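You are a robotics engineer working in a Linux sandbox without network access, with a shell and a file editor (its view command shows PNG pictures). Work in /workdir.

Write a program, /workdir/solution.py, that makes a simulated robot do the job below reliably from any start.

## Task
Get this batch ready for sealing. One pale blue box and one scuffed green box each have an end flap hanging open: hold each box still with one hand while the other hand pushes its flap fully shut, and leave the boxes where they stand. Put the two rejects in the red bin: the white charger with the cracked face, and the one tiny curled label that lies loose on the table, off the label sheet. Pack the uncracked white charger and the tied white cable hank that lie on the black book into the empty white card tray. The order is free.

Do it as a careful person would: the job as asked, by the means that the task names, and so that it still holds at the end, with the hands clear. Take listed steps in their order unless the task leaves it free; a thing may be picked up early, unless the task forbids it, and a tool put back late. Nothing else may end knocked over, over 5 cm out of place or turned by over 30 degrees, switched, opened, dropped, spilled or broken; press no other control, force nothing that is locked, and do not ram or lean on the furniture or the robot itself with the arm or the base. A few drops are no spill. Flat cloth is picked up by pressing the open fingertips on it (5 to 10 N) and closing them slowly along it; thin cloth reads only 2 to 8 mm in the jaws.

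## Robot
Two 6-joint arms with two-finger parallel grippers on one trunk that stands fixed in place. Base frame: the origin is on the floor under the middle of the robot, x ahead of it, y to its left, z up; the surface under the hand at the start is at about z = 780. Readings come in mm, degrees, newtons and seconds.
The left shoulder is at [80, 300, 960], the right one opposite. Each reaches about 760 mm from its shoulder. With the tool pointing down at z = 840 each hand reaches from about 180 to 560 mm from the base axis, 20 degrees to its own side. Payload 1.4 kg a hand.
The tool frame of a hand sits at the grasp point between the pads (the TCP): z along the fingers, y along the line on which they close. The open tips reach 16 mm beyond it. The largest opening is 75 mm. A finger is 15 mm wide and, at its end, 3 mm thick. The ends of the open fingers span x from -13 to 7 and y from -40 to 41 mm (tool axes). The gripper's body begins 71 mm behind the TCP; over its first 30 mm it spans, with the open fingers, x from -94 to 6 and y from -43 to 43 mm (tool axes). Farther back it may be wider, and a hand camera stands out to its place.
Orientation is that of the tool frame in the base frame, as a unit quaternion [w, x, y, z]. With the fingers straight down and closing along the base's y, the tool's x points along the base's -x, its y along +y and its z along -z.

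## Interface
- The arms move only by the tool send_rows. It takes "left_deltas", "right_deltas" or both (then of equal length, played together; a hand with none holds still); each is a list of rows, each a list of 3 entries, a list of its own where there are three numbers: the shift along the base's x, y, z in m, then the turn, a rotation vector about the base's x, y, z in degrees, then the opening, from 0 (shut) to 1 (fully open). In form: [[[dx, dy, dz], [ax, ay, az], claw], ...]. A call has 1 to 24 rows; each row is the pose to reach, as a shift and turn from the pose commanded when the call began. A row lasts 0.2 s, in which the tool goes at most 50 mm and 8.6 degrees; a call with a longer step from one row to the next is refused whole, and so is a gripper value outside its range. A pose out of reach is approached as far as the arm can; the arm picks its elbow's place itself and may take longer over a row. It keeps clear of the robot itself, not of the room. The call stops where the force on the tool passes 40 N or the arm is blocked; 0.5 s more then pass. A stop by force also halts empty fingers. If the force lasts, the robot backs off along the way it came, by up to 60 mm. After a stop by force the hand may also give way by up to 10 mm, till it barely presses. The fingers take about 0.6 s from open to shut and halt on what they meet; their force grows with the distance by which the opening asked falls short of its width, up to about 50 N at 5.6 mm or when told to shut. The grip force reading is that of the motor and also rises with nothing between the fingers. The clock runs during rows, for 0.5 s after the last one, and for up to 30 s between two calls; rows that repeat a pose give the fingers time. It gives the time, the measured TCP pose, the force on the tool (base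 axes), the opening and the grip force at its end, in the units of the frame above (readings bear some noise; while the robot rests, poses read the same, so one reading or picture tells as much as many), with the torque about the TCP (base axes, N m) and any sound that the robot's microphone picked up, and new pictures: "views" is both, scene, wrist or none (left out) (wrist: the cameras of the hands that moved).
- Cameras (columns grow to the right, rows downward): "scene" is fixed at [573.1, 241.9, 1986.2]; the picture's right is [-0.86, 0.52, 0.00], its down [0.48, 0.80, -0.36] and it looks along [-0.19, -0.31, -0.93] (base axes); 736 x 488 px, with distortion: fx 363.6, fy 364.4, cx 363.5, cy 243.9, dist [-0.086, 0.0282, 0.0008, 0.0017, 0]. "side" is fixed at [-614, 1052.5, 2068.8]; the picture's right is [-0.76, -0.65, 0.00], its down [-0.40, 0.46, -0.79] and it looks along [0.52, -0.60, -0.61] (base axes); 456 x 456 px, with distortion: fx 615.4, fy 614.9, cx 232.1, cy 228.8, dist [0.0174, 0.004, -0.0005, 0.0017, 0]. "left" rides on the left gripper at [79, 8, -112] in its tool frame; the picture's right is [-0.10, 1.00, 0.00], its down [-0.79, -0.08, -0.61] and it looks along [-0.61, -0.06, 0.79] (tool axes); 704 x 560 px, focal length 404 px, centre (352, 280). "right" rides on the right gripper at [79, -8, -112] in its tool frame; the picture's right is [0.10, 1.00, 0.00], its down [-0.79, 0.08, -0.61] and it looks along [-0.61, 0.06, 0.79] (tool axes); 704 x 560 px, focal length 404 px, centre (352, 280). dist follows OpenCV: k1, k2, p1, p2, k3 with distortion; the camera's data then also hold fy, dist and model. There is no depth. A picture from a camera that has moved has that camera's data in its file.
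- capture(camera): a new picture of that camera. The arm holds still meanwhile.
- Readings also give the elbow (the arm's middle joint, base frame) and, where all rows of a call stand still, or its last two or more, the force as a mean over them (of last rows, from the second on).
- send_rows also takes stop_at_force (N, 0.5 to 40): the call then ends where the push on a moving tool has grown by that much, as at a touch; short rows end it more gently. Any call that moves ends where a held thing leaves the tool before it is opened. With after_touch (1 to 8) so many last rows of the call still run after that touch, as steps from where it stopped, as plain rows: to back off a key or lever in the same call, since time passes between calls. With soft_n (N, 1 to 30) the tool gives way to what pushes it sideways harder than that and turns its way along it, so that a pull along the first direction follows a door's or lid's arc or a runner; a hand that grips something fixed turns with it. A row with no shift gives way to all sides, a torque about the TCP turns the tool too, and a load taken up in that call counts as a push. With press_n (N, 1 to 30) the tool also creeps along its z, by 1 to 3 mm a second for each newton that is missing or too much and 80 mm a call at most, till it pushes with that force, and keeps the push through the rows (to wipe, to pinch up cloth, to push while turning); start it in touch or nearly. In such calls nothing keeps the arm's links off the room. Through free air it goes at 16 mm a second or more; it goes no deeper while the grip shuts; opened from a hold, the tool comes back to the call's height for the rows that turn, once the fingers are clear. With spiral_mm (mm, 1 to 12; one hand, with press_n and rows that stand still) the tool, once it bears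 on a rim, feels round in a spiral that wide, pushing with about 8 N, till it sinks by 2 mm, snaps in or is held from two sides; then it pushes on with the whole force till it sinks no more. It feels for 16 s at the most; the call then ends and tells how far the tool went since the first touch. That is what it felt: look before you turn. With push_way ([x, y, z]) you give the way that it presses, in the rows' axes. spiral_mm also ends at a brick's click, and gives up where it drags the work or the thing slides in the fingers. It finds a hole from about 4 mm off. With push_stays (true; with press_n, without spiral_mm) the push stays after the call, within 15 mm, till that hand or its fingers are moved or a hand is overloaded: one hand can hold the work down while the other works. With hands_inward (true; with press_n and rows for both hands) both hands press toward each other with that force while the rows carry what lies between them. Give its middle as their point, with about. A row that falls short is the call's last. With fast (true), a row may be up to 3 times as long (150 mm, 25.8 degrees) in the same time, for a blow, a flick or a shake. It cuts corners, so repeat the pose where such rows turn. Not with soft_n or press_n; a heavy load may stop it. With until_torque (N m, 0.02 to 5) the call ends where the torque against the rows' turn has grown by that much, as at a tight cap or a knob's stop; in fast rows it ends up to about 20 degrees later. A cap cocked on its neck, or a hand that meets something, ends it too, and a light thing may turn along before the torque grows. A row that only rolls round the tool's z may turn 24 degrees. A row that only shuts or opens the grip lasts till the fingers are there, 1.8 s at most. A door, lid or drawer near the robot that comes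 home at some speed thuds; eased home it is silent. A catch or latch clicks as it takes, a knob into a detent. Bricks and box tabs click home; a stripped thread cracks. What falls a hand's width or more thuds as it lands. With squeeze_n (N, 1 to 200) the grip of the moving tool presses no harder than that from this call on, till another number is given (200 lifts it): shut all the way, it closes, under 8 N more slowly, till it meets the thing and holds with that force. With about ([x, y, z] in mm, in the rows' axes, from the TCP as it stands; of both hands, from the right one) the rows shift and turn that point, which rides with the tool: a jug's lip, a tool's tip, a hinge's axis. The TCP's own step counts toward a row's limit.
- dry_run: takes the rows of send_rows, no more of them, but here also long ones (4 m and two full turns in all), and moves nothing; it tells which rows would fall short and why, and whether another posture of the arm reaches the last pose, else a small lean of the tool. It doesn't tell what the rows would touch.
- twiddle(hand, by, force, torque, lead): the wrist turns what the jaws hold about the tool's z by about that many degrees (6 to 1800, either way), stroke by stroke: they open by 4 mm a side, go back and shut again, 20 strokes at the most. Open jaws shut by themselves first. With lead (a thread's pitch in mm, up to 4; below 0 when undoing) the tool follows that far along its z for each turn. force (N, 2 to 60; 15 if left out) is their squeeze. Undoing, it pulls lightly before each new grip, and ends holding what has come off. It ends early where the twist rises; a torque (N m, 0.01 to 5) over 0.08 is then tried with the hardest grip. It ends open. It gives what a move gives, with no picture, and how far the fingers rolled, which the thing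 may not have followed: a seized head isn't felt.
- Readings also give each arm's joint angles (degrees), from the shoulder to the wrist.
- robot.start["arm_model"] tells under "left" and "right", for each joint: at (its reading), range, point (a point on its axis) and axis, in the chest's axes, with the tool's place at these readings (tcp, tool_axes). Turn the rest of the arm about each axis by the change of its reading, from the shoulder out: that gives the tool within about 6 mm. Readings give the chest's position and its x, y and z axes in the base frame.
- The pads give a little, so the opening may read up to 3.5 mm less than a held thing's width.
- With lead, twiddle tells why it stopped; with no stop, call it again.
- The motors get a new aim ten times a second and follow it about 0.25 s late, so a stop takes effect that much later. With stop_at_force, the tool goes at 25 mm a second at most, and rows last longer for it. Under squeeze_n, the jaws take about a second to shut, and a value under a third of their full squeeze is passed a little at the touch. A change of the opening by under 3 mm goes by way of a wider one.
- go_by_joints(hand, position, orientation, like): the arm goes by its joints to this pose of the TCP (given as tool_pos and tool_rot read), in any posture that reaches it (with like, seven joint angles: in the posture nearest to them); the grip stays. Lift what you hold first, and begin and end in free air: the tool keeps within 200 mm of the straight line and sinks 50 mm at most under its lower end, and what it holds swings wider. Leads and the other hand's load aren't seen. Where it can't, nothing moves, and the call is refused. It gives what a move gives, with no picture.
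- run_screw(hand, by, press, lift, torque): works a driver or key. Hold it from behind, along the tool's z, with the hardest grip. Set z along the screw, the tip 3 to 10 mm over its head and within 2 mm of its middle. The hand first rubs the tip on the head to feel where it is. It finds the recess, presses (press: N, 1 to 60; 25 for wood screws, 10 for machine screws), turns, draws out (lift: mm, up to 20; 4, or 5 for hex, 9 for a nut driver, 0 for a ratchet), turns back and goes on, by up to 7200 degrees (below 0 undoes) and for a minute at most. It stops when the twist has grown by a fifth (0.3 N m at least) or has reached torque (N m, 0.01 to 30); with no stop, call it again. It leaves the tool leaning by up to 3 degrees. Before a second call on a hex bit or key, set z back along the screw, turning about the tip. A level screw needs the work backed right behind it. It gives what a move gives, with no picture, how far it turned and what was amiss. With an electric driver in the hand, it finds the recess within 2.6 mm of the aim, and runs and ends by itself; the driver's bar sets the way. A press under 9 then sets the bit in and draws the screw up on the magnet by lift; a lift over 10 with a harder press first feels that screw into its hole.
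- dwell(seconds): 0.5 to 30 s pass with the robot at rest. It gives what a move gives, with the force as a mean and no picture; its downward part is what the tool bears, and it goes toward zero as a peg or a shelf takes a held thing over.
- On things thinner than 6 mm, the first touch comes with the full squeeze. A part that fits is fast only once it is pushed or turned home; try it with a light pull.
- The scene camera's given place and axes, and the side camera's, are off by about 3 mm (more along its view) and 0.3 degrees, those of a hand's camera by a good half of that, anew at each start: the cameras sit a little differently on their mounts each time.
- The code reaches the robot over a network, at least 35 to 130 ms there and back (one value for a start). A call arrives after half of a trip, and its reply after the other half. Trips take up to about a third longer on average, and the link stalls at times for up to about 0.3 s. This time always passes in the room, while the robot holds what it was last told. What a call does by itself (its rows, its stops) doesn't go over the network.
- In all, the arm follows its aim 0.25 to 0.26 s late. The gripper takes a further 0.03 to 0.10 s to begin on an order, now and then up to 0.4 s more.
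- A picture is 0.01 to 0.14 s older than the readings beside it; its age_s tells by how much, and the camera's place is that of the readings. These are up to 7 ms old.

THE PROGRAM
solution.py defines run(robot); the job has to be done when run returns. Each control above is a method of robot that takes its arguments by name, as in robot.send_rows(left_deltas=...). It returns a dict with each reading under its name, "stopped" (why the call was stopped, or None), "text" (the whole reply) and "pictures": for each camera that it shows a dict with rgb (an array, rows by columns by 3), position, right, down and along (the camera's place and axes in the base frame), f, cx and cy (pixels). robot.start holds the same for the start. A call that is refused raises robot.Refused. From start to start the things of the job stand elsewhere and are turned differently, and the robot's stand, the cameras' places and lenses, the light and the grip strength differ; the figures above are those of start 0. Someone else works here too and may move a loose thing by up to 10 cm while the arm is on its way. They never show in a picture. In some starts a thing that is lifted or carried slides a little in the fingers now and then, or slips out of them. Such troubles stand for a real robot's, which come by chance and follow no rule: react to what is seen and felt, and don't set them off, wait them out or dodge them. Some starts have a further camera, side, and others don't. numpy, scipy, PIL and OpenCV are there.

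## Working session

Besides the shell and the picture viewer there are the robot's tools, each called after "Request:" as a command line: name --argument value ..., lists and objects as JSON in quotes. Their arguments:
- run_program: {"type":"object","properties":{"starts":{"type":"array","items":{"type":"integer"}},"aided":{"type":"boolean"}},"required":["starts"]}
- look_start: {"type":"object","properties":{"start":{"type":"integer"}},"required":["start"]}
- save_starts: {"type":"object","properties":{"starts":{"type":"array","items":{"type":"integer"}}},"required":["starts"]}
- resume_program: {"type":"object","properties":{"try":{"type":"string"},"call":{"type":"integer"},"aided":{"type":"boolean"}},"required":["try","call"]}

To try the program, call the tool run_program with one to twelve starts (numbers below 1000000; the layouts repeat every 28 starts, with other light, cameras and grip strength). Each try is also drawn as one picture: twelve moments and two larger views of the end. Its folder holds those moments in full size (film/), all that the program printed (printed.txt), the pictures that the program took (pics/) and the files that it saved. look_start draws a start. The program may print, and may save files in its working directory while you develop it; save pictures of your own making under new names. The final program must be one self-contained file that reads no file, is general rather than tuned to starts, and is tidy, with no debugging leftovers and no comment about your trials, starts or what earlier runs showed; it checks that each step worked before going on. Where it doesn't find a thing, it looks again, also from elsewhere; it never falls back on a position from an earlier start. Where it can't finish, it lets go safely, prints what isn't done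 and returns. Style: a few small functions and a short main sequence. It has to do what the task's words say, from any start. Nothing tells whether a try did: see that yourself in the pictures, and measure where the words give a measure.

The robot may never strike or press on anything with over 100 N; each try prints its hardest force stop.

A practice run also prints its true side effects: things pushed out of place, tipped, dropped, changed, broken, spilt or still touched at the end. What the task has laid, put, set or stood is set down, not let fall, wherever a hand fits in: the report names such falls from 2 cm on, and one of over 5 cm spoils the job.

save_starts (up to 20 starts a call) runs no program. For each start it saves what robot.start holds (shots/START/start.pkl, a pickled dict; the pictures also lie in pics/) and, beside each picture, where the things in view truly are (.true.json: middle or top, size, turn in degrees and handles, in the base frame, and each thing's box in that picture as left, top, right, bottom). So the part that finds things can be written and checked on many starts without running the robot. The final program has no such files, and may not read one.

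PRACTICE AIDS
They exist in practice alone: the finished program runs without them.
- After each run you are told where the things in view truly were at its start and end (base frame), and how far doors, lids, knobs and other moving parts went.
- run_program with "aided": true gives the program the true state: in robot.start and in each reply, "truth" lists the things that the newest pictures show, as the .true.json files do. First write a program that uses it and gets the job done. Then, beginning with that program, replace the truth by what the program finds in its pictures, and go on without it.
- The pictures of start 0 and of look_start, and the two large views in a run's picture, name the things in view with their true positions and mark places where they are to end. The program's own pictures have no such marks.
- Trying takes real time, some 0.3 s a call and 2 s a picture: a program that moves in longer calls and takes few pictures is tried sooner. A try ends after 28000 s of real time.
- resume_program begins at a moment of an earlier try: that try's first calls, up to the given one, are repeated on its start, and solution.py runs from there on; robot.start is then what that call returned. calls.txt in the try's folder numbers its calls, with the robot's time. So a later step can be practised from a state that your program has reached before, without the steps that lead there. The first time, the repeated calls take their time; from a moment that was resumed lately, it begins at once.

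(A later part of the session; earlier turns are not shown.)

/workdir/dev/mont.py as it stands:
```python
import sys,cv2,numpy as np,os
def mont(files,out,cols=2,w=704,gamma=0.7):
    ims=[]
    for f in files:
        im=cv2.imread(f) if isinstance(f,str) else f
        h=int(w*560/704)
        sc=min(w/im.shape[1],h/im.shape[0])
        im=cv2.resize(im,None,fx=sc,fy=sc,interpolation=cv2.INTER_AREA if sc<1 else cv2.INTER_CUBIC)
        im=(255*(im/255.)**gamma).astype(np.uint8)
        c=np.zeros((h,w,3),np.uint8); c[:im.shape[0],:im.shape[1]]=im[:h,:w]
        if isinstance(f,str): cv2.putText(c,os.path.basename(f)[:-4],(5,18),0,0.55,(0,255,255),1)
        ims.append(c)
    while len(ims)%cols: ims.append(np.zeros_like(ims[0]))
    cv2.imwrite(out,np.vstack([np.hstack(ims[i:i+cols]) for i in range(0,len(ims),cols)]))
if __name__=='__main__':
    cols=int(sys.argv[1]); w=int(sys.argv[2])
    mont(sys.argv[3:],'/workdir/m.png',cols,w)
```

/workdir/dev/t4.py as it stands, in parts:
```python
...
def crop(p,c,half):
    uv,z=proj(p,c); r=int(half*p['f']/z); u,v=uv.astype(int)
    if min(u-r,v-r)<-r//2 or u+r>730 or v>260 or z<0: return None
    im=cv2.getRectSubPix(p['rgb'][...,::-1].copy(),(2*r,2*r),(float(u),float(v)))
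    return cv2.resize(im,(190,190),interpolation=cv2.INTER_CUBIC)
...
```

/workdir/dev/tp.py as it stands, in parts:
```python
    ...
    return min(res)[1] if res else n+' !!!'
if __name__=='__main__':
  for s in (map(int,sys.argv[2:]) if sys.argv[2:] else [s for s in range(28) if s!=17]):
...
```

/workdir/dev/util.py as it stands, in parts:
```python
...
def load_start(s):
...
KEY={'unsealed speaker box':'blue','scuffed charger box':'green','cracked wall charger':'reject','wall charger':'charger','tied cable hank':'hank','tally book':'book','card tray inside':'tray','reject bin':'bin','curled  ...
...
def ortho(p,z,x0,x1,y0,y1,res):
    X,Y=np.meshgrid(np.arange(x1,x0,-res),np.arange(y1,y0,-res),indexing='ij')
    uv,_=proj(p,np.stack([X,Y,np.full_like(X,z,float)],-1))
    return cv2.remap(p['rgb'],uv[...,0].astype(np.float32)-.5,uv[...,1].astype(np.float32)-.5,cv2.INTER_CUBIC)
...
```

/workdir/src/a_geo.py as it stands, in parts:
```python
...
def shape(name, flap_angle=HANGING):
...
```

```bash
cd /workdir/runs/010_start0; cut -c1-260 log.txt | head -210
```

```text
     1   2.1 l 1 [396.6 302.5 980. ] err [-1.4  0.5 -6.9] 1.0 F [-2.9 -0.1 -2.6] w 75.0  
     2   5.7 l 15 [104.3 551.4 978.7] err [ 2.  -0.2  5.5] 0.7 F [0.2 3.1 1.6] w 75.0  
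     3   7.7 r 1 [ 398.7 -302.4  980. ] err [-1.3  0.  -4.4] 0.7 F [-1.9 -0.3 -3.7] w 75.0  
     4  11.4 r 15 [ 104.3 -551.4  978.7] err [1.4 0.3 4. ] 0.4 F [ 1.7 -4.5  2.7] w 75.0  
  best 5 blue box [ 469.7 -112.8  -90.7] 0.69 d  1.6s
  best 5 green box [317.5  58.5   0.3] 0.60 d  1.7s
  best 5 book [451.6 366.3 179.9] 0.58 d  1.2s
  best 5 tray [484.  134.3 185.6] 0.81 d  0.9s
  best 5 bin [ 379.3 -514.3   39.1] 0.70 d  1.2s
  look 5 scene True 0.98/256 jump [ 0.8 -0.2 -0.8] 0.1
> survey left @5
     6  22.9 l 15 [425.1 362.2 922.8] err [-3.8 -1.   2.3] 0.6 F [-4.4 -0.8 -0.3] w 75.0  
     8  25.9 l 11 [476.9 156.4 922.8] err [4.5 1.1 1.8] 0.7 F [-4.8  2.3 -0.8] w 75.0  
    10  28.3 l 8 [293.4  62.7 922.8] err [-0.1 -0.3 -4.3] 0.9 F [ 4.4 -3.   0.9] w 75.0  
    12  30.9 l 9 [442.4 -56.3 911.4] err [-3.4  0.2  4.5] 0.7 F [-5.7  5.4 -2.6] w 75.0  
> mount_shift left @13
  mount [ 0.   0.6 -2.1]
  look 7 left True 0.96/49 jump [ 0.3 -1.5  4. ] 2.6
  look 9 left True 0.97/98 jump [ 0.8 -0.4 -3.4] 0.6
  look 11 left True 0.98/86 jump [-0.6 -2.4 -0. ] 0.3
  look 13 left True 0.95/62 jump [-1.9 -1.7 -1.5] 0.4
  best 7 charger [466.4 395.8 160.9] 0.53 d  0.9s
  best 7 hank [421.6 336.2 -86.4] 0.44 d  1.1s
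  best 5 cracked charger [ 506.5 -305.    39.6] 0.71 d  0.9s
    15  44.1 l 36 [104.3 551.4 978.7] err [ 5.5  1.9 -4.1] 0.9 F [1.  2.8 1. ] w 75.0  
    16  44.9 l 1 [104.3 551.4 978.7] err [-0.3 -3.4 -3.6] 0.9 F [ 0.9  3.3 -0.4] w 75.0  
> survey right @16
    18  51.4 r 26 [ 456.1 -132.8  922.8] err [ 2.1 -2.4  6. ] 1.2 F [2.3 0.7 2.4] w 75.0  
    19  52.2 r 1 [ 456.1 -132.8  922.8] err [-0.9 -1.  -2.6] 0.6 F [-2.6 -2.2 -1.1] w 75.0  
    21  54.6 r 8 [297.5  46.3 922.8] err [-1.   1.  -6.4] 1.2 F [4.1 5.1 0.9] w 75.0  
    22  55.5 r 1 [297.5  46.3 922.8] err [ 1.5 -0.  -1.5] 0.4 F [ 3.1  1.5 -0.5] w 75.0  
    24  59.1 r 14 [ 468.5 -336.1  963.5] err [-1.6 -1.  -1. ] 0.5 F [ 8.6 -0.8  1.3] w 75.0  
    26  62.9 r 15 [ 363.8 -486.   967.1] err [1.2 3.6 3.2] 0.7 F [ 5.6 -2.6  2.1] w 75.0  
> mount_shift right @27
  mount [-0.4  1.1 -0.7]
  look 20 right True 0.96/81 jump [ 0.7 -7.7 -3.6] 2.9
  look 23 right True 0.92/134 jump [ 0.2 -4.2 -2.8] 0.5
  look 25 right True 0.92/97 jump [-0.9  2.1  0.2] 0.5
  look 27 right True 1.00/11 jump [ 0.7  0.6 -1.4] 0.1
> pick_up right label bin @27
> search right label @27
    28  67.2 r 10 [ 104.3 -551.4  978.7] err [-1.1 -3.1  2.2] 0.7 F [ 2.5 -5.7  2.3] w 75.0  
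    29  68.0 l 1 [104.3 551.4 978.7] err [-1.5 -0.3  0.2] 0.2 F [-0.1 -2.  -2.5] w 75.0  
    31  72.2 r 17 [ 356.3 -255.   893.3] err [3.7 0.6 6.8] 0.8 F [-1.   0.7  1.5] w 75.0  
    32  73.0 r 1 [ 356.3 -255.   893.3] err [-0.6  0.2 -1.2] 0.2 F [ 0.6 -0.7  1.3] w 75.0  
  look 33 right True 0.90/48 jump [ 3.4 -0.1  2.6] 0.2
  best 33 label [ 373.7 -253.1  -84.7] 0.44 d  1.0s
  plan_grasp right label [ 372.  -251.2  797. ] head 95 tilt -0 lean 0 w 20 cost 7 slack 37 0.3s
    34  77.9 r 14 [ 372.  -251.2  892. ] err [-1.5 -1.3 -3.9] 0.4 F [3.2 0.2 0. ] w 19.6  
  look 35 right True 1.00/21 jump [0.5 0.8 1.1] 0.2
  best 35 label [ 374.2 -253.   -89.1] 0.56 d [ 0.5  0.  -4.4] 1.0s
    36  81.5 r 2 [ 372.7 -251.1  819.1] err [1.6 2.2 4. ] 0.6 F [ 0.  -0.1  1.7] w 19.6  
    37  82.3 r 1 [ 372.7 -251.1  819.1] err [-0.7  0.4  0.1] 0.3 F [-1.7  0.7  2.3] w 19.6  
  look 38 right False 0.00/0 jump [ 0.  0. -0.] 0.0
  best 38 label [ 373.3 -254.8  -90.7] 0.54 d [-0.9 -1.8 -1.6] 0.8s
    39  84.1 r 1 [ 371.8 -252.8  819.1] err [-0.8  0.1 -1.4] 0.4 F [-1.1  1.   1. ] w 19.6  
    40  84.9 r 1 [ 371.8 -252.8  819.1] err [-0.8 -0.3 -1.3] 0.4 F [-1.2 -0.3  1.1] w 19.6  
    41  85.7 r 1 [ 371.8 -252.8  819.1] err [-0.8 -0.3 -1.1] 0.4 F [-2.2  0.1  0. ] w 19.6  
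    42  87.1 r 1 [ 371.8 -252.8  801. ] err [3.1 1.  3.4] 0.4 F [-0.7  0.   1.4] w 19.6 G 
    43  87.9 r 1 [ 371.8 -252.8  801. ] err [-0.  -0.1 -0.8] 0.4 F [0.4 0.8 1.6] w 19.6 G 
    44  88.7 r 1 [ 371.8 -252.8  797. ] err [-1.2 -0.6 -0.7] 0.3 F [-2.   0.8  3.1] w 19.6 G 
    45  89.5 r 1 [ 371.8 -252.8  797. ] err [-1.2  0.1 -1.2] 0.3 F [ 1.5  0.7 -0.2] w 19.6 G 
    46  90.3 r 1 [ 371.8 -252.8  797. ] err [-1.2 -0.6 -1.2] 0.5 F [-2.2  0.   0.1] w 19.6 G 
    47  91.2 r 1 [ 371.8 -252.8  797. ] err [ 0.  -0.6 -1.1] 0.1 F [-0.5  0.1 -1.1] w 19.6 G 
    48  92.2 r 1 [ 371.9 -253.4  795.9] err [1.  0.9 0.9] 0.5 F [-3.9  0.3  0.4] w 0.0  
    49  95.0 r 3 [ 371.8 -252.8  892. ] err [-1.9 -1.5 -5.5] 0.9 F [ 0.4  0.5 -1.6] w 0.0  
  look 50 right True 1.00/22 jump [-0.5  1.3  0.9] 0.3
  best 50 label [ 372.9 -222.5    0.1] 0.15 d  0.9s
> set_down right bin @50
  plan_set_down right bin [ 339.8 -544.2  801.9] head 38 tilt -10 lean 0 w 16 cost 8 slack 40 2.5s
    51 101.7 r 12 [ 350.1 -536.1  951.9] err [2.9 2.7 5.7] 1.3 F [-5.6  3.2 -2.9] w 0.0  
    52 102.6 r 1 [ 350.1 -536.1  951.9] err [0.3 1.1 0.6] 0.1 F [-2.9  1.8 -1.8] w 0.0  
  best 53 bin [ 386.5 -507.8   38.4] 0.53 d [6.5 4.7 0.2] 1.3s
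  best 53 bin [ 377.6 -513.8   38.8] 0.46 d [-2.3 -1.3  0.5] 0.2s
  look 53 right True 0.93/71 jump [1.6 1.2 0. ] 0.3
    54 106.0 r 2 [ 343.7 -540.8  906.9] err [ 1.5 -2.1  2.9] 0.6 F [ 3.1 -1.7  2.6] w 0.0  
    55 106.8 r 1 [ 343.7 -540.8  906.9] err [-1.  -0.8 -0.9] 0.4 F [ 0.3 -0.8  0.7] w 0.0  
  look 56 right True 0.78/46 jump [-1.  -1.   0.7] 0.3
    57 107.8 r 1 [ 343.7 -540.8  906.9] err [-2.  -0.8 -0.6] 0.5 F [-2.2  1.7  0.4] w 0.0  
    58 108.6 r 1 [ 343.7 -540.8  906.9] err [-1.6 -0.  -0.7] 0.4 F [-4.1  1.1 -2.3] w 0.0  
    59 109.4 r 1 [ 343.7 -540.8  906.9] err [ 0.7 -0.8 -0.7] 0.2 F [0.7 0.  0.4] w 0.0  
    60 111.5 r 1 [ 339.6 -544.   871.9] err [3.1 1.2 4.5] 0.7 F [0.  0.7 1.3] w 0.0 G 
    61 112.5 r 1 [ 339.6 -544.   871.9] err [-0.7  0.7 -1.2] 0.2 F [-0.6  1.6  1.5] w 0.0 G 
    62 113.3 r 1 [ 339.6 -544.   871.9] err [-0.4  0.5 -1.2] 0.4 F [-2.2  1.1 -0.6] w 0.0 G 
    63 115.3 r 1 [ 339.6 -544.   836.9] err [ 1.6 -1.   1.5] 0.4 F [-0.3  0.4  1.7] w 0.0 G 
    64 116.1 r 1 [ 339.6 -544.   836.9] err [ 0.7 -0.6 -0.8] 0.3 F [-0.3  1.1  1.7] w 0.0 G 
    65 118.1 r 1 [ 339.6 -544.   801.9] err [-0.2 -0.2  1.8] 0.2 F [ 0.2 -0.4  2. ] w 0.0 G 
    66 118.9 r 1 [ 339.6 -544.   801.9] err [-0.   0.1  1.1] 0.3 F [-1.5  1.   2.7] w 0.0 G 
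    67 119.9 r 1 [ 339.6 -543.9  803. ] err [-1.2  0.  -1.4] 0.4 F [-0.4  2.   1.7] w 16.0  
    68 123.9 r 4 [ 349.8 -535.9  951.9] err [ -3.8   0.8 -11. ] 1.8 F [ 2.1 -1.5 -1.3] w 16.0  
  look 69 right True 0.92/66 jump [ 0.1 -1.  -0.5] 0.2
> pick_up right cracked charger bin @69
!! plan_grasp right cracked charger the right hand has no way there
!! pick_up right cracked charger bin the right hand has no way there
    70 125.2 l 1 [103.  552.5 980.3] err [ 0.1 -0.   0. ] 0.0 F [ 1.1 -0.8 -0.2] w 75.0  
    71 126.0 r 1 [ 346.2 -536.1  940.2] err [ 0.1 -0.   0.1] 0.0 F [ 0.5 -0.3 -1.8] w 16.0  
> pick_up right cracked charger bin @71
!! plan_grasp right cracked charger the right hand has no way there
!! pick_up right cracked charger bin the right hand has no way there
    72 127.0 l 1 [103.1 552.5 980.3] err [-0.  -0.   0.1] 0.0 F [ 0.5  0.1 -0.4] w 75.0  
    73 127.8 r 1 [ 346.3 -536.1  940.4] err [ 0.1 -0.   0. ] 0.0 F [ 1.4 -1.2 -1.4] w 16.0  
> pick_up right cracked charger bin @73
!! plan_grasp right cracked charger the right hand has no way there
!! pick_up right cracked charger bin the right hand has no way there
    74 128.9 l 1 [103.1 552.5 980.4] err [-0.1  0.  -0. ] 0.0 F [ 0.2  0.7 -0.3] w 75.0  
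    75 129.7 r 1 [ 346.4 -536.1  940.4] err [ 0.1 -0.   0.1] 0.0 F [ 0.6 -0.9 -2.3] w 16.0  
> pick_up left charger tray @75
  plan_grasp left charger [465.9 394.3 812.5] head 71 tilt 5 lean 0 w 66 cost 2 slack 37 0.2s
    76 133.8 l 16 [464.3 390.  907.5] err [-1.5  1.5  5.7] 0.8 F [-8.7 -1.3 -2.2] w 66.1  
    77 134.6 l 1 [464.3 390.  907.5] err [-1.1  0.1 -0.6] 0.6 F [-5.4 -0.5 -1.4] w 66.1  
  look 78 left True 1.00/20 jump [-1.   0.7 -0.3] 0.1
  best 78 charger [464.4 396.2 160.3] 0.58 d [-2.   0.5 -0.6] 0.8s
    79 137.7 l 2 [463.9 394.8 851.8] err [ 3.6 -2.9  1.7] 0.5 F [0.  0.8 2.3] w 66.1  
    80 138.5 l 1 [463.9 394.8 851.8] err [ 1.5 -1.  -0.2] 0.5 F [-0.2 -1.   1.5] w 66.1  
  look 81 left True 1.00/18 jump [ 0.1 -0.9 -0.4] 0.1
  best 81 charger [464.6 397.  159.9] 0.54 d [ 0.2  0.7 -0.4] 0.5s
    82 140.0 l 1 [464.1 395.5 851.8] err [-1.1  0.5 -1.8] 0.3 F [ 1.4 -0.1  0.9] w 66.1  
    83 140.8 l 1 [464.1 395.5 851.8] err [-1.2  0.3 -1.8] 0.3 F [-2.3 -1.2  0.4] w 66.1  
    84 141.6 l 1 [464.1 395.5 851.8] err [-1.2  0.2 -1.8] 0.4 F [-3.2 -0.6 -0.2] w 66.1  
    85 142.4 l 1 [464.1 395.5 851.8] err [-0.2 -0.5 -1.5] 0.2 F [ 6.8  2.1 -0.2] w 66.1  
    86 143.3 l 1 [464.1 395.5 851.8] err [-0.1  0.7 -1.5] 0.1 F [ 1.7  0.2 -0.5] w 66.1  
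    87 144.1 l 1 [464.1 395.5 851.8] err [-0.4  0.1 -1.6] 0.3 F [ 1.5  1.3 -1.4] w 66.1  
    88 144.9 l 1 [464.1 395.5 851.8] err [-0.9  0.1 -1.4] 0.4 F [ 0.7  0.9 -1.6] w 66.1  
    89 145.7 l 1 [464.1 395.5 851.8] err [0.  0.5 0.5] 0.2 F [ 4.3  0.7 -1.8] w 66.1  
    90 147.5 l 1 [464.1 395.5 825.1] err [ 4.6  1.8 11.3] 1.5 F [3.9 0.9 1.5] w 66.1 G 
    91 148.8 l 1 [464.1 395.5 825.1] err [ 0.2 -0.8  0. ] 0.2 F [-0.4  0.1  1.2] w 66.1 G 
    92 150.0 l 1 [464.1 395.5 812.5] err [-0.  -1.1 -0.3] 0.2 F [-0.9  0.2  0.7] w 66.1 G 
    93 151.5 l 1 [464.1 394.4 812.2] err [-0.2  0.5 -0.2] 0.1 F [-1.6 -0.4  0.9] w 45.4  
    94 154.3 l 3 [462.5 391.2 907.5] err [ -5.3   0.1 -13.6] 1.9 F [-1.2  0.  -3. ] w 45.4  
  look 95 left True 0.92/13 jump [-0.   0.3  0.1] 0.1
  best 95 charger [456.7 427.2  86.9] 0.23 d  0.7s
> set_down left tray @95
  plan_set_down left tray [476.8 150.7 800.3] head 5 tilt 5 lean 0 w 53 cost -7 slack 34 1.6s
    96 159.4 l 10 [472.2 150.3 895.3] err [ 2.1  0.6 10.7] 1.1 F [-1.4  0.8 -0.7] w 45.4  
    97 160.2 l 1 [472.2 150.3 895.3] err [ 1.3 -0.2  3.8] 0.8 F [-0.8  0.3  0. ] w 45.4  
  best 98 tray [488.3 133.5 184.9] 0.70 d [-1.  -0.3 -0.3] 1.0s
  look 98 left True 0.78/46 jump [ 0.1  0.7 -0.1] 0.4
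    99 163.4 l 2 [476.7 150.7 837.3] err [ 0.6 -1.  -0.2] 0.3 F [-1.5 -1.   1.6] w 45.4  
  look 100 left True 0.86/42 jump [-0.2 -0.2  0.2] 0.2
   101 165.2 l 1 [476.7 150.7 813.8] err [ 0.2  0.6 -0.2] 0.2 F [ 4.  -1.2  1. ] w 45.4 G 
   102 166.4 l 1 [476.7 150.7 800.3] err [-0.4 -0.6  2.9] 0.2 F [ 2.5 -1.4  3.5] w 45.4 G 
   103 167.2 l 1 [476.7 150.7 800.3] err [-0.2  0.2  2.8] 0.2 F [-2.8  0.1  2.8] w 45.4 G 
   104 168.1 l 1 [476.7 150.7 800.3] err [-0.   0.2  2.7] 0.2 F [-0.7  0.4  4.3] w 45.4 G 
   105 168.9 l 1 [476.7 150.7 800.3] err [-0.   0.1  2.7] 0.2 F [-0.6  1.5  4.7] w 45.4 G 
   106 169.9 l 1 [476.7 150.9 803. ] err [ 2.3 -0.9 -2.5] 0.7 F [ 0.4 -0.3  3.7] w 53.2  
   107 172.8 l 3 [472.1 150.3 895.3] err [ -6.1   2.  -22.5] 2.1 F [-5.   2.  -3.2] w 53.2  
  look 108 left True 0.89/47 jump [ 0.2  0.2 -0.1] 0.2
> pick_up left hank tray @108
  plan_grasp left hank [420.1 336.1 812.5] head 4 tilt 5 lean 0 w 38 cost 2 slack 45 0.2s
   109 175.3 l 7 [415.5 335.8 907.5] err [ 2.8 -1.7  6. ] 0.5 F [4.3 0.1 1. ] w 38.4  
   110 176.1 l 1 [415.5 335.8 907.5] err [-0.4 -1.1 -0.6] 0.4 F [ 4.6 -0.5  1.1] w 38.4  
  look 111 left True 0.91/76 jump [-0.9 -1.1  0.5] 0.1
  best 111 hank [420.6 335.8 -84.8] 0.44 d [-1.  -0.4  1.6] 1.2s
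   112 179.8 l 2 [419.  335.6 841.5] err [2.  1.2 8.1] 1.2 F [-1.4 -1.1  2.1] w 38.4  
   113 180.6 l 1 [419.  335.6 841.5] err [-0.2 -0.  -0.2] 0.2 F [-0.4 -0.7  1.9] w 38.4  
  look 114 left True 0.88/59 jump [-0.2  0.   0.2] 0.1
  best 114 hank [420.2 335.8 -84.8] 0.42 d [-0.3  0.  -0. ] 0.7s
   115 183.3 l 1 [418.7 335.6 820. ] err [0.5 0.2 0.3] 0.3 F [ 0.  -0.4  1.4] w 38.4 G 
   116 184.3 l 1 [418.7 335.6 812.5] err [ 0.5  0.6 -0. ] 0.5 F [-0.6 -0.4  0.8] w 38.4 G 
   117 185.3 l 1 [419.2 336.3 812.4] err [ 0.6 -0.3 -0.2] 0.3 F [ 1.  -0.7  1.9] w 18.5  
   118 188.1 l 3 [414.1 335.2 907.5] err [ -5.6  -0.8 -11. ] 1.4 F [ 0.7  0.3 -2.9] w 18.2  
  look 119 left True 0.89/71 jump [ 0.  -0.  -0.3] 0.1
  best 119 hank [414.8 337.7  80.3] 0.20 d  0.9s
> set_down left tray @119
  plan_set_down left tray [491.3 101.8 804.2] head 11 tilt 5 lean -20 w 25 cost 20 slack 48 7.7s
   120 199.1 l 8 [483.3 118.6 899.2] err [0.6 4.9 7.8] 1.3 F [-9.   2.6 -1.5] w 18.2  
   121 200.0 l 1 [483.3 118.6 899.2] err [2.  0.9 2.7] 0.5 F [-0.4 -0.2  0.3] w 18.2  
  best 122 tray [488.  132.2 185.7] 0.74 d [-1.2 -1.7  0.5] 1.0s
  look 122 left True 0.96/49 jump [0.  1.2 0.1] 0.4
   123 203.3 l 2 [491.3 101.8 841.2] err [ 1.5 -2.7  1.1] 0.6 F [-1.7  2.   1.4] w 18.2  
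   124 204.2 l 1 [491.3 101.8 841.2] err [-0.8 -2.1 -2.5] 0.6 F [-0.1  0.9  0.5] w 18.2  
   125 205.0 l 1 [491.3 101.8 841.2] err [-0.4 -0.8 -2.7] 0.4 F [ 8.9 -1.7 -0.4] w 18.2  
  look 126 left True 0.97/29 jump [-0.1  0.4 -0.6] 0.2
   127 206.0 l 1 [491.3 101.8 841.2] err [-0.   0.6 -4. ] 0.2 F [ 0.  -0.3 -0.2] w 18.2  
   128 206.8 l 1 [491.3 101.8 841.2] err [-1.1  0.5 -3.9] 0.5 F [ 0.8 -0.1 -2.3] w 18.2  
   129 207.6 l 1 [491.3 101.8 841.2] err [-1.7  0.1 -2.7] 0.6 F [-1.8  0.6 -2.5] w 18.2  
   130 208.5 l 1 [491.3 101.8 841.2] err [ 0.7 -0.6  1.7] 0.4 F [ 0.1 -1.  -1.9] w 18.2  
   131 209.3 l 1 [491.3 101.8 841.2] err [1.  0.4 1.7] 0.4 F [ 4.8 -1.9  0.5] w 18.2  
   132 210.1 l 1 [491.3 101.8 841.2] err [-0.4  0.1  1.5] 0.2 F [ 0.7 -0.3 -1.3] w 18.2  
   133 210.9 l 1 [491.3 101.8 841.2] err [ 0.3 -0.4  3. ] 0.2 F [-3.5  1.6 -0.6] w 18.2  
   134 211.7 l 1 [491.3 101.8 841.2] err [ 0.4 -1.3  3.1] 0.4 F [ 6.1 -0.8 -0.1] w 18.2  
   135 213.7 l 1 [491.3 101.8 817.7] err [-0.1  1.   2.4] 0.1 F [-9.3  1.9  1.9] w 18.2 G 
   136 214.5 l 1 [491.3 101.8 817.7] err [0.5 0.  2.3] 0.2 F [-1.8  1.   0.9] w 18.2 G 
   137 215.4 l 1 [491.3 101.8 817.7] err [ 0.9 -0.8  0.2] 0.4 F [-2.9  1.2  2. ] w 18.2 G 
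   138 216.6 l 1 [491.3 101.8 804.2] err [ 0.5 -0.9  0.2] 0.4 F [ 6.6 -0.1  2.2] w 18.2 G 
   139 217.7 l 1 [491.9 100.8 804.4] err [ 1.  -1.2  1.3] 0.5 F [ 0.9 -0.6  0.8] w 25.2  
   140 220.7 l 3 [483.3 118.6 899.2] err [ -5.1   0.7 -16.8] 1.8 F [-0.2 -0.9 -1.5] w 25.2  
  look 141 left True 0.92/50 jump [-1.5 -0.2 -0.1] 0.4
> shut_flap blue box @141
   143 227.4 l 26 [104.3 551.4 978.7] err [6.2 4.8 9.3] 1.4 F [2.7 4.1 1.8] w 25.2  
   144 228.2 l 1 [104.3 551.4 978.7] err [-1.1 -3.5 -0.2] 0.9 F [2.6 2.9 1.4] w 25.2  
   145 232.7 r 19 [ 104.3 -551.4  978.7] err [-0.2 -2.   1.7] 0.5 F [ 2.4 -5.2  1.5] w 16.0  
  plan_push left blue box [ 392.8 -108.8  842.4] head -80 tilt 25 lean 20 w 0 cost 13 slack 55 0.9s
  plan_hold right blue box [ 483.7 -134.7  864. ] head -75 tilt -0 lean 0 w 24 cost 6 slack 21 0.4s
  plan_push right blue box [ 389.3 -116.9  840.3] head -70 tilt 5 lean 40 w 0 cost 12 slack 18 0.8s
  plan_hold left blue box [ 465.8 -108.4  864. ] head -60 tilt 35 lean 0 w 24 cost 11 slack 37 0.3s
  plan_push left blue box [ 392.8 -108.8  842.4] head -80 tilt 25 lean 20 w 0 cost 13 slack 55 0.8s
   147 244.4 l 36 [302.7 -83.4 874.9] err [-4.4  2.6  1.8] 0.5 F [-3.   6.3 -0.1] w 0.0  
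  best 148 blue box [ 468.7 -113.9  -90.1] 0.64 d [ 0.3 -1.1 -0.1] 1.6s
  look 148 left True 1.00/39 jump [0.  0.2 0.3] 0.3
  plan_hold right blue box [ 483.6 -134.7  864. ] head -75 tilt -0 lean 0 w 24 cost 6 slack 21 0.4s
   150 252.8 r 25 [ 483.6 -134.7  929. ] err [1.6 1.  4.6] 1.0 F [-9.8 -3.4 -2.5] w 24.1  
  best 151 blue box [ 470.3 -110.6  -90. ] 0.53 d [2.  2.2 0. ] 1.6s
  look 151 right True 0.91/45 jump [-0.8 -1.5 -0.1] 0.3
   152 256.8 r 2 [ 483.6 -134.8  864. ] err [0.9 1.5 2.2] 0.6 F [0.6 0.  1.9] w 24.1  
  best 153 blue box [ 470.  -113.1  -90.6] 0.41 d [ 1.7 -0.2 -0.5] 1.8s
  look 153 right True 0.97/34 jump [ 0.   0.4 -0.1] 0.2
   154 259.6 r 1 [ 483.6 -134.8  864. ] err [-0.4  1.4 -2.1] 0.3 F [-3.7 -0.4  0.1] w 24.1  
   155 260.5 r 1 [ 483.6 -134.8  864. ] err [ 0.7 -0.6 -2.2] 0.1 F [0.6 1.9 0.9] w 24.1  
   156 261.3 r 1 [ 483.6 -134.8  864. ] err [ 0.4 -0.7 -2.2] 0.2 F [ 0.8  0.9 -0.3] w 24.1  
```

View /workdir/runs/010_start0/film.png

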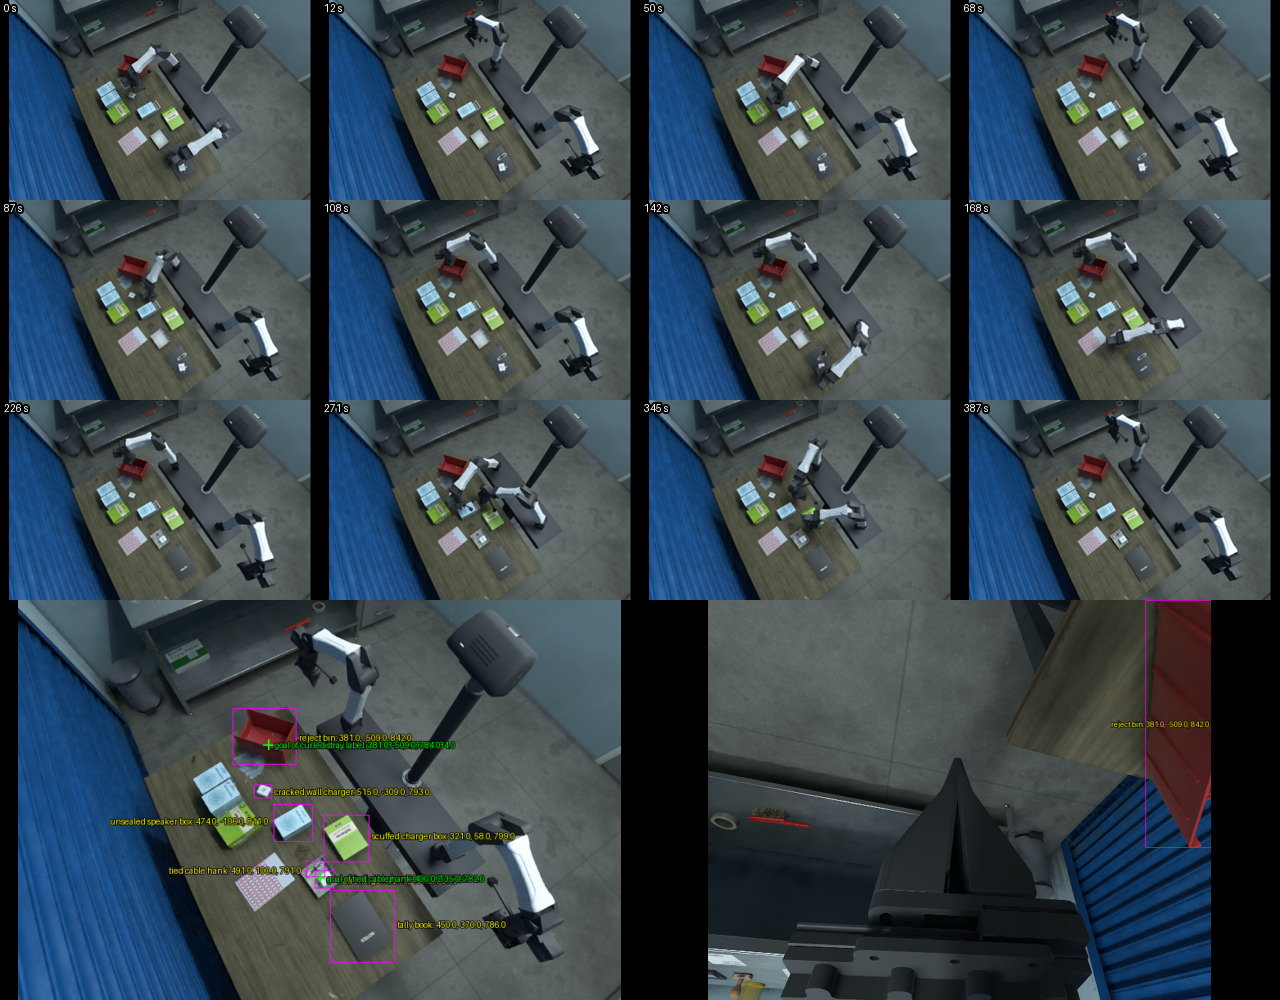

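```bash
cd /workdir/runs/010_start0; cut -c1-230 log.txt | tail -n +211 | grep -v "^  look\|best\|plan_" | cut -c1-200 | sed -n '1,32p;45,80p'; tail -1 log.txt; python3 ../../dev/mont.py 3 600 v005.jpg v007.jpg v025.jpg v038.jpg v050.jpg v069.jpg v081.jpg v100.jpg v114.jpg
```

```text
   157 262.1 r 1 [ 483.6 -134.8  864. ] err [-0.9 -0.5 -2.1] 0.5 F [-0.3  1.5 -0.6] w 24.1  
   158 263.0 r 1 [ 483.6 -134.8  864. ] err [-1.1 -0.8 -3. ] 0.5 F [ 3.3  0.5 -0.8] w 24.1  
   159 263.8 r 1 [ 483.6 -134.8  864. ] err [-1.  -0.9 -1.3] 0.4 F [7.  2.2 0.1] w 24.1  
   160 264.6 r 1 [ 483.6 -134.8  864. ] err [-2.  -0.8 -1.4] 0.5 F [ 0.4  0.5 -1.8] w 24.1  
   161 265.4 r 1 [ 483.6 -134.8  864. ] err [-0.4  1.  -0.2] 0.2 F [ 4.5  0.5 -1.1] w 24.1  
   162 268.4 r 12 [ 483.2 -133.8  863.8] err [ 3.5  1.  -8.4] 1.9 F [6.1 0.6 8.5] w 24.1 G 
   163 270.9 l 2 [ 329.2 -108.9  804.9] err [-1.2  1.2 -0.1] 0.5 F [-2.7  4.5  2.4] w 0.0  
   165 273.9 l 1 [ 329.2 -108.9  804.9] err [ 1.2 -1.1  0.5] 0.2 F [-1.2 -1.   0.3] w 0.0  
   166 274.8 l 1 [ 329.2 -108.9  804.9] err [ 1.  -1.3  0.5] 0.2 F [-0.6 -1.5  1.1] w 0.0  
   167 275.6 l 1 [ 329.2 -108.9  804.9] err [ 0.9 -1.1  0.3] 0.2 F [-1.   0.9  1.7] w 0.0  
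   168 276.4 l 1 [ 329.2 -108.9  804.9] err [ 0.7 -0.8  0.1] 0.2 F [ 0.5 -2.4  1.1] w 0.0  
   169 277.9 l 2 [ 341.1 -108.9  812.9] err [-1.6  2.2 -3. ] 0.5 F [-0.8  0.  -0.3] w 0.0 G 
   170 279.9 l 3 [ 359.2 -108.9  832.2] err [-1.6  0.3 -2.3] 0.5 F [-2.8  3.3 -0.3] w 0.0 G 
   171 281.5 l 2 [ 375.2 -108.9  839.8] err [ 0.5 -1.6  5.3] 0.6 F [-3.2  4.5  0.2] w 0.0 G 
   172 283.0 l 2 [ 392.8 -108.9  842.4] err [-4.7 -0.3 -0.3] 0.8 F [-5.1  5.   0.3] w 0.0 G 
   174 284.0 l 1 [ 388.  -108.9  842.4] err [-2.5 -1.4 -1. ] 0.9 F [-3.3  2.3  0.4] w 0.0 G 
   175 284.9 l 1 [ 388.6 -108.9  842.4] err [-2.2 -1.1 -1.2] 1.0 F [-3.4  1.6  1.7] w 0.0 G 
   176 285.7 l 1 [ 389.4 -108.9  842.4] err [-1.3 -0.6 -0.8] 0.3 F [-1.5  1.6  1.3] w 0.0 G 
   177 286.5 l 1 [ 391.1 -108.9  842.4] err [-1.  -0.2 -0.9] 0.1 F [-5.4  4.1  0.7] w 0.0 G 
   178 287.3 l 1 [ 393.1 -108.9  842.4] err [ 0.8  0.2 -0.6] 0.4 F [-4.5  4.  -0.8] w 0.0 G 
   179 288.1 l 1 [ 396.9 -108.9  842.4] err [-0.5  0.6 -0.4] 0.1 F [-8.7  7.9  0. ] w 0.0 G ['heard: thud']
   180 289.0 l 1 [ 399.4 -108.9  842.4] err [-2.5  0.6 -0.3] 0.4 F [-6.3  3.6 -0.3] w 0.0 G 
   181 289.9 l 1 [ 399.9 -108.9  842.4] err [-2.5  0.8 -0.2] 0.7 F [-5.1  2.3  0.9] w 0.0 G 
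   183 292.5 l 2 [ 329.2 -108.9  804.9] err [19.7  3.5 -1.4] 2.7 F [ 5.7 -7.2 -2.1] w 0.0  
   185 295.1 l 1 [302.7 -83.5 874.9] err [ 3.  -2.5  1.9] 1.3 F [ 3.6 -5.3 -0.3] w 0.0  
   187 297.5 r 1 [ 483.6 -134.8  929. ] err [ -5.4  -4.5 -32.4] 2.4 F [-6.  -1.7 -1.9] w 24.1  
> shut_flap green box @187
   189 307.8 l 45 [104.3 551.4 978.7] err [-4.1  1.8  1. ] 0.8 F [0.9 4.5 2. ] w 0.0  
   191 314.5 r 26 [ 104.3 -551.4  978.7] err [ 2.4 -1.1 -1.8] 0.6 F [ 2.  -2.8  0.4] w 24.1  
   192 326.8 r 24 [305.4 -95.6 888.8] err [0.9 0.7 4. ] 1.0 F [ 0.2 -1.1  2.6] w 0.0  
   194 334.6 l 23 [321.2  61.6 903. ] err [-1.8  1.3  2.7] 0.7 F [-1.5  2.7  0. ] w 24.1  
   196 339.1 l 2 [321.2  61.6 838. ] err [ 4.2 -1.1  1.7] 0.5 F [-0.1 -0.1  2.5] w 24.1  
   211 358.9 r 3 [317.7 -43.6 807.1] err [ 0.3 -0.5 -0.5] 0.3 F [-2.  -2.7  1.2] w 0.0 G 
   212 360.0 r 2 [317.7 -36.8 803.9] err [ 0.1 -1.5 -0.6] 0.1 F [-3.9 -5.   2.8] w 0.0 G 
   213 361.2 r 2 [317.7 -29.2 802.7] err [ 0.2 -4.2 -2.5] 0.9 F [-2.5 -4.6  1.3] w 0.0 G 
   215 362.3 r 1 [317.7 -29.2 802.7] err [ 0.1 -2.2 -1.9] 0.9 F [-0.1 -2.7  1.1] w 0.0 G 
   216 363.1 r 1 [317.7 -28.4 802.7] err [ 0.  -1.4 -1.3] 0.8 F [-2.  -3.3  0. ] w 0.0 G 
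   217 363.9 r 1 [317.7 -26.8 802.7] err [-0.2 -1.8 -1.2] 0.3 F [-2.5 -4.9  0.2] w 0.0 G ['heard: thud']
   218 364.8 r 1 [317.7 -25.6 802.7] err [-0.3 -2.6 -0.8] 0.4 F [-2.  -6.4  3.8] w 0.0 G 
   219 365.6 r 1 [317.7 -25.2 802.7] err [-0.1 -2.6 -1.1] 0.6 F [-3.2 -5.8  2.8] w 0.0 G 
   220 366.4 r 1 [317.7 -24.8 802.7] err [-0.1 -2.6 -1.1] 0.6 F [-4.7 -8.3  4.5] w 0.0 G 
   221 367.2 r 1 [317.7 -24.4 802.7] err [-0.2 -2.6 -1. ] 0.8 F [-2.3 -9.2  3.2] w 0.0 G 
   222 368.0 r 1 [317.7 -24.  802.7] err [-0.1 -2.5 -1.1] 0.6 F [ 1.3 -7.8  4.2] w 0.0 G 
   224 369.9 r 2 [317.6 -61.1 818.8] err [ 3.5 25.7  9. ] 5.3 F [ 3.5  2.2 -0.7] w 0.0  
   226 372.5 r 1 [305.4 -95.5 888.8] err [-5.2  0.4 -2.5] 0.9 F [-0.3  1.  -2.8] w 0.0  
   228 375.2 l 1 [321.1  61.6 903. ] err [ -3.2   5.8 -26.2] 2.4 F [-0.1 -0.4 -2.1] w 24.1  
   229 380.4 l 22 [104.3 551.4 978.7] err [ 1.3 -2.   0.1] 0.8 F [-0.8 -0.6 -2.6] w 24.1  
   230 385.8 r 24 [ 104.3 -551.4  978.7] err [ 6.3 -0.6  1.1] 0.6 F [ 0.5 -3.8  0. ] w 0.0  
   231 386.6 r 1 [ 104.3 -551.4  978.7] err [-0.2 -1.2  1.7] 0.3 F [ 1.4  0.1 -0.3] w 0.0  
END calls 231 clock 386.6 cpu 72
END calls 231 clock 386.6 cpu 72
```

View /workdir/m.png

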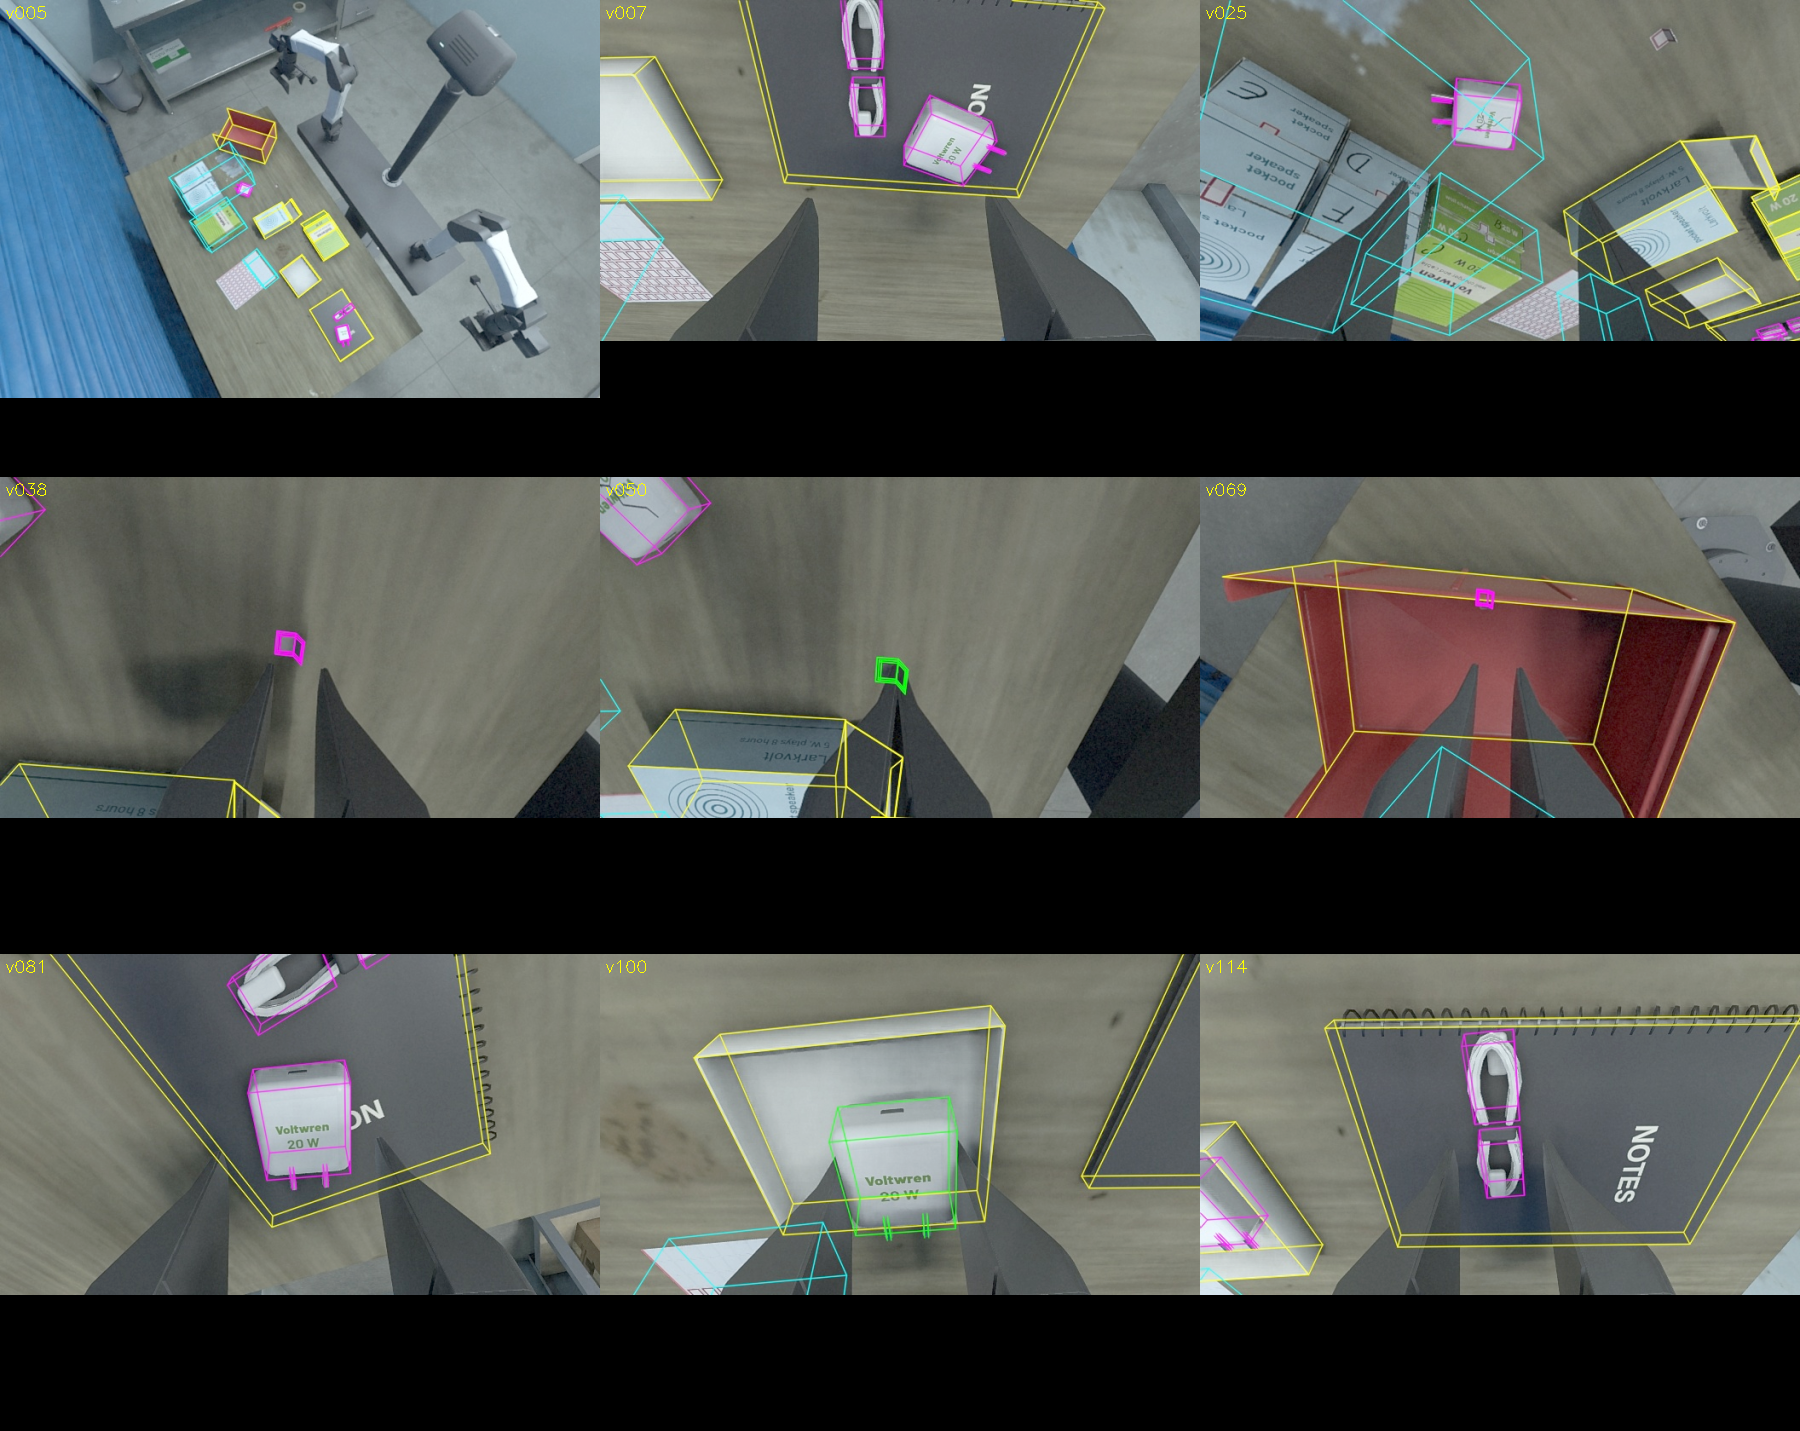

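```bash
cd /workdir/dev; cat > mont.py <<'E'
import sys,cv2,numpy as np,os
def mont(files,out,cols=2,w=704,gamma=1,crop=None):
    ims=[]
    for f in files:
        im=cv2.imread(f) if isinstance(f,str) else f
        if crop: im=im[crop[2]:crop[3],crop[0]:crop[1]]
        sc=w/im.shape[1]
        im=cv2.resize(im,(w,int(im.shape[0]*sc)),interpolation=cv2.INTER_AREA if sc<1 else cv2.INTER_CUBIC)
        g=.7 if isinstance(f,str) and f.endswith('png') else gamma
        im=(255*(im/255.)**g).astype(np.uint8)
        if isinstance(f,str): cv2.putText(im,(f.split('/')[0][-10:]+' ' if 'start' in f.split('/')[0] else '')+os.path.basename(f)[:-4],(5,16),0,0.5,(0,255,255),1)
        ims.append(im)
    rows=[]
    for i in range(0,len(ims),cols):
        r=ims[i:i+cols]; h=max(x.shape[0] for x in r); c=np.zeros((h,w*cols,3),np.uint8)
        for k,x in enumerate(r): c[:x.shape[0],k*w:k*w+w]=x
        rows.append(c)
    cv2.imwrite(out,np.vstack(rows))
if __name__=='__main__':
    a=sys.argv[3:]; crop=None
    if ',' in a[0]: crop=list(map(int,a.pop(0).split(',')))
    mont(a,'/workdir/m.png',int(sys.argv[1]),int(sys.argv[2]),crop=crop)
E
cat > t8.py <<'E'
from util import *
for s in (0,1,2,9,21,25):
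    T={}
    for f in glob.glob(f'/workdir/shots/{s}/pics/*.true.json'):
        for t in json.load(open(f))['things']: T[t['name']]=t
    b=np.array(T['unsealed speaker box']['centre'])-[470,-110,811]
    print(s,b[:2],[(n[-14:],(np.array(t.get('centre',t.get('top')))-b).round().astype(int).tolist(),t.get('yaw'),t.get('size') if s==0 else '') for n,t in T.items() if n not in KEY and 'flap' not in n])
ims=[]
for s in (0,3,8,11,18,22,25,27):
    d,Tr=load_start(s); o=Tr['blue'][:2]-[470,-110]
    ims.append(ortho(d['pictures']['scene'],880,420+o[0],850+o[0],-560+o[1],0+o[1],1.3)[...,::-1])
from mont import mont
mont(ims,'/workdir/m.png',4,430,.7)
E
python3 t8.py
```

```text
0 [0. 0.] [('tray label end', [374, -250, 784], None, None), ('card tray', [490, 137, 793], -175.0, [109.0, 122.0, 27.0]), ('pocket speaker', [476, -110, 805], -90.0, [68.0, 108.0, 46.0])]
1 [100. -50.] [('tray label end', [374, -250, 784], None, ''), ('card tray', [470, 188, 793], 3.0, ''), ('seal label', [596, -219, 811], 97.0, '')]
2 [ 0. 50.] [('tray label end', [374, -250, 784], None, ''), ('pocket speaker', [476, -110, 805], -90.0, ''), ('card tray', [460, 71, 793], -8.0, '')]
9 [100. -50.] [('tray label end', [374, -250, 784], None, ''), ('r box marked f', [611, -332, 903], None, '')]
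21 [50. 50.] [('card tray', [478, 177, 793], 70.0, '')]
25 [100. -50.] [('tray label end', [374, -250, 784], None, '')]
```

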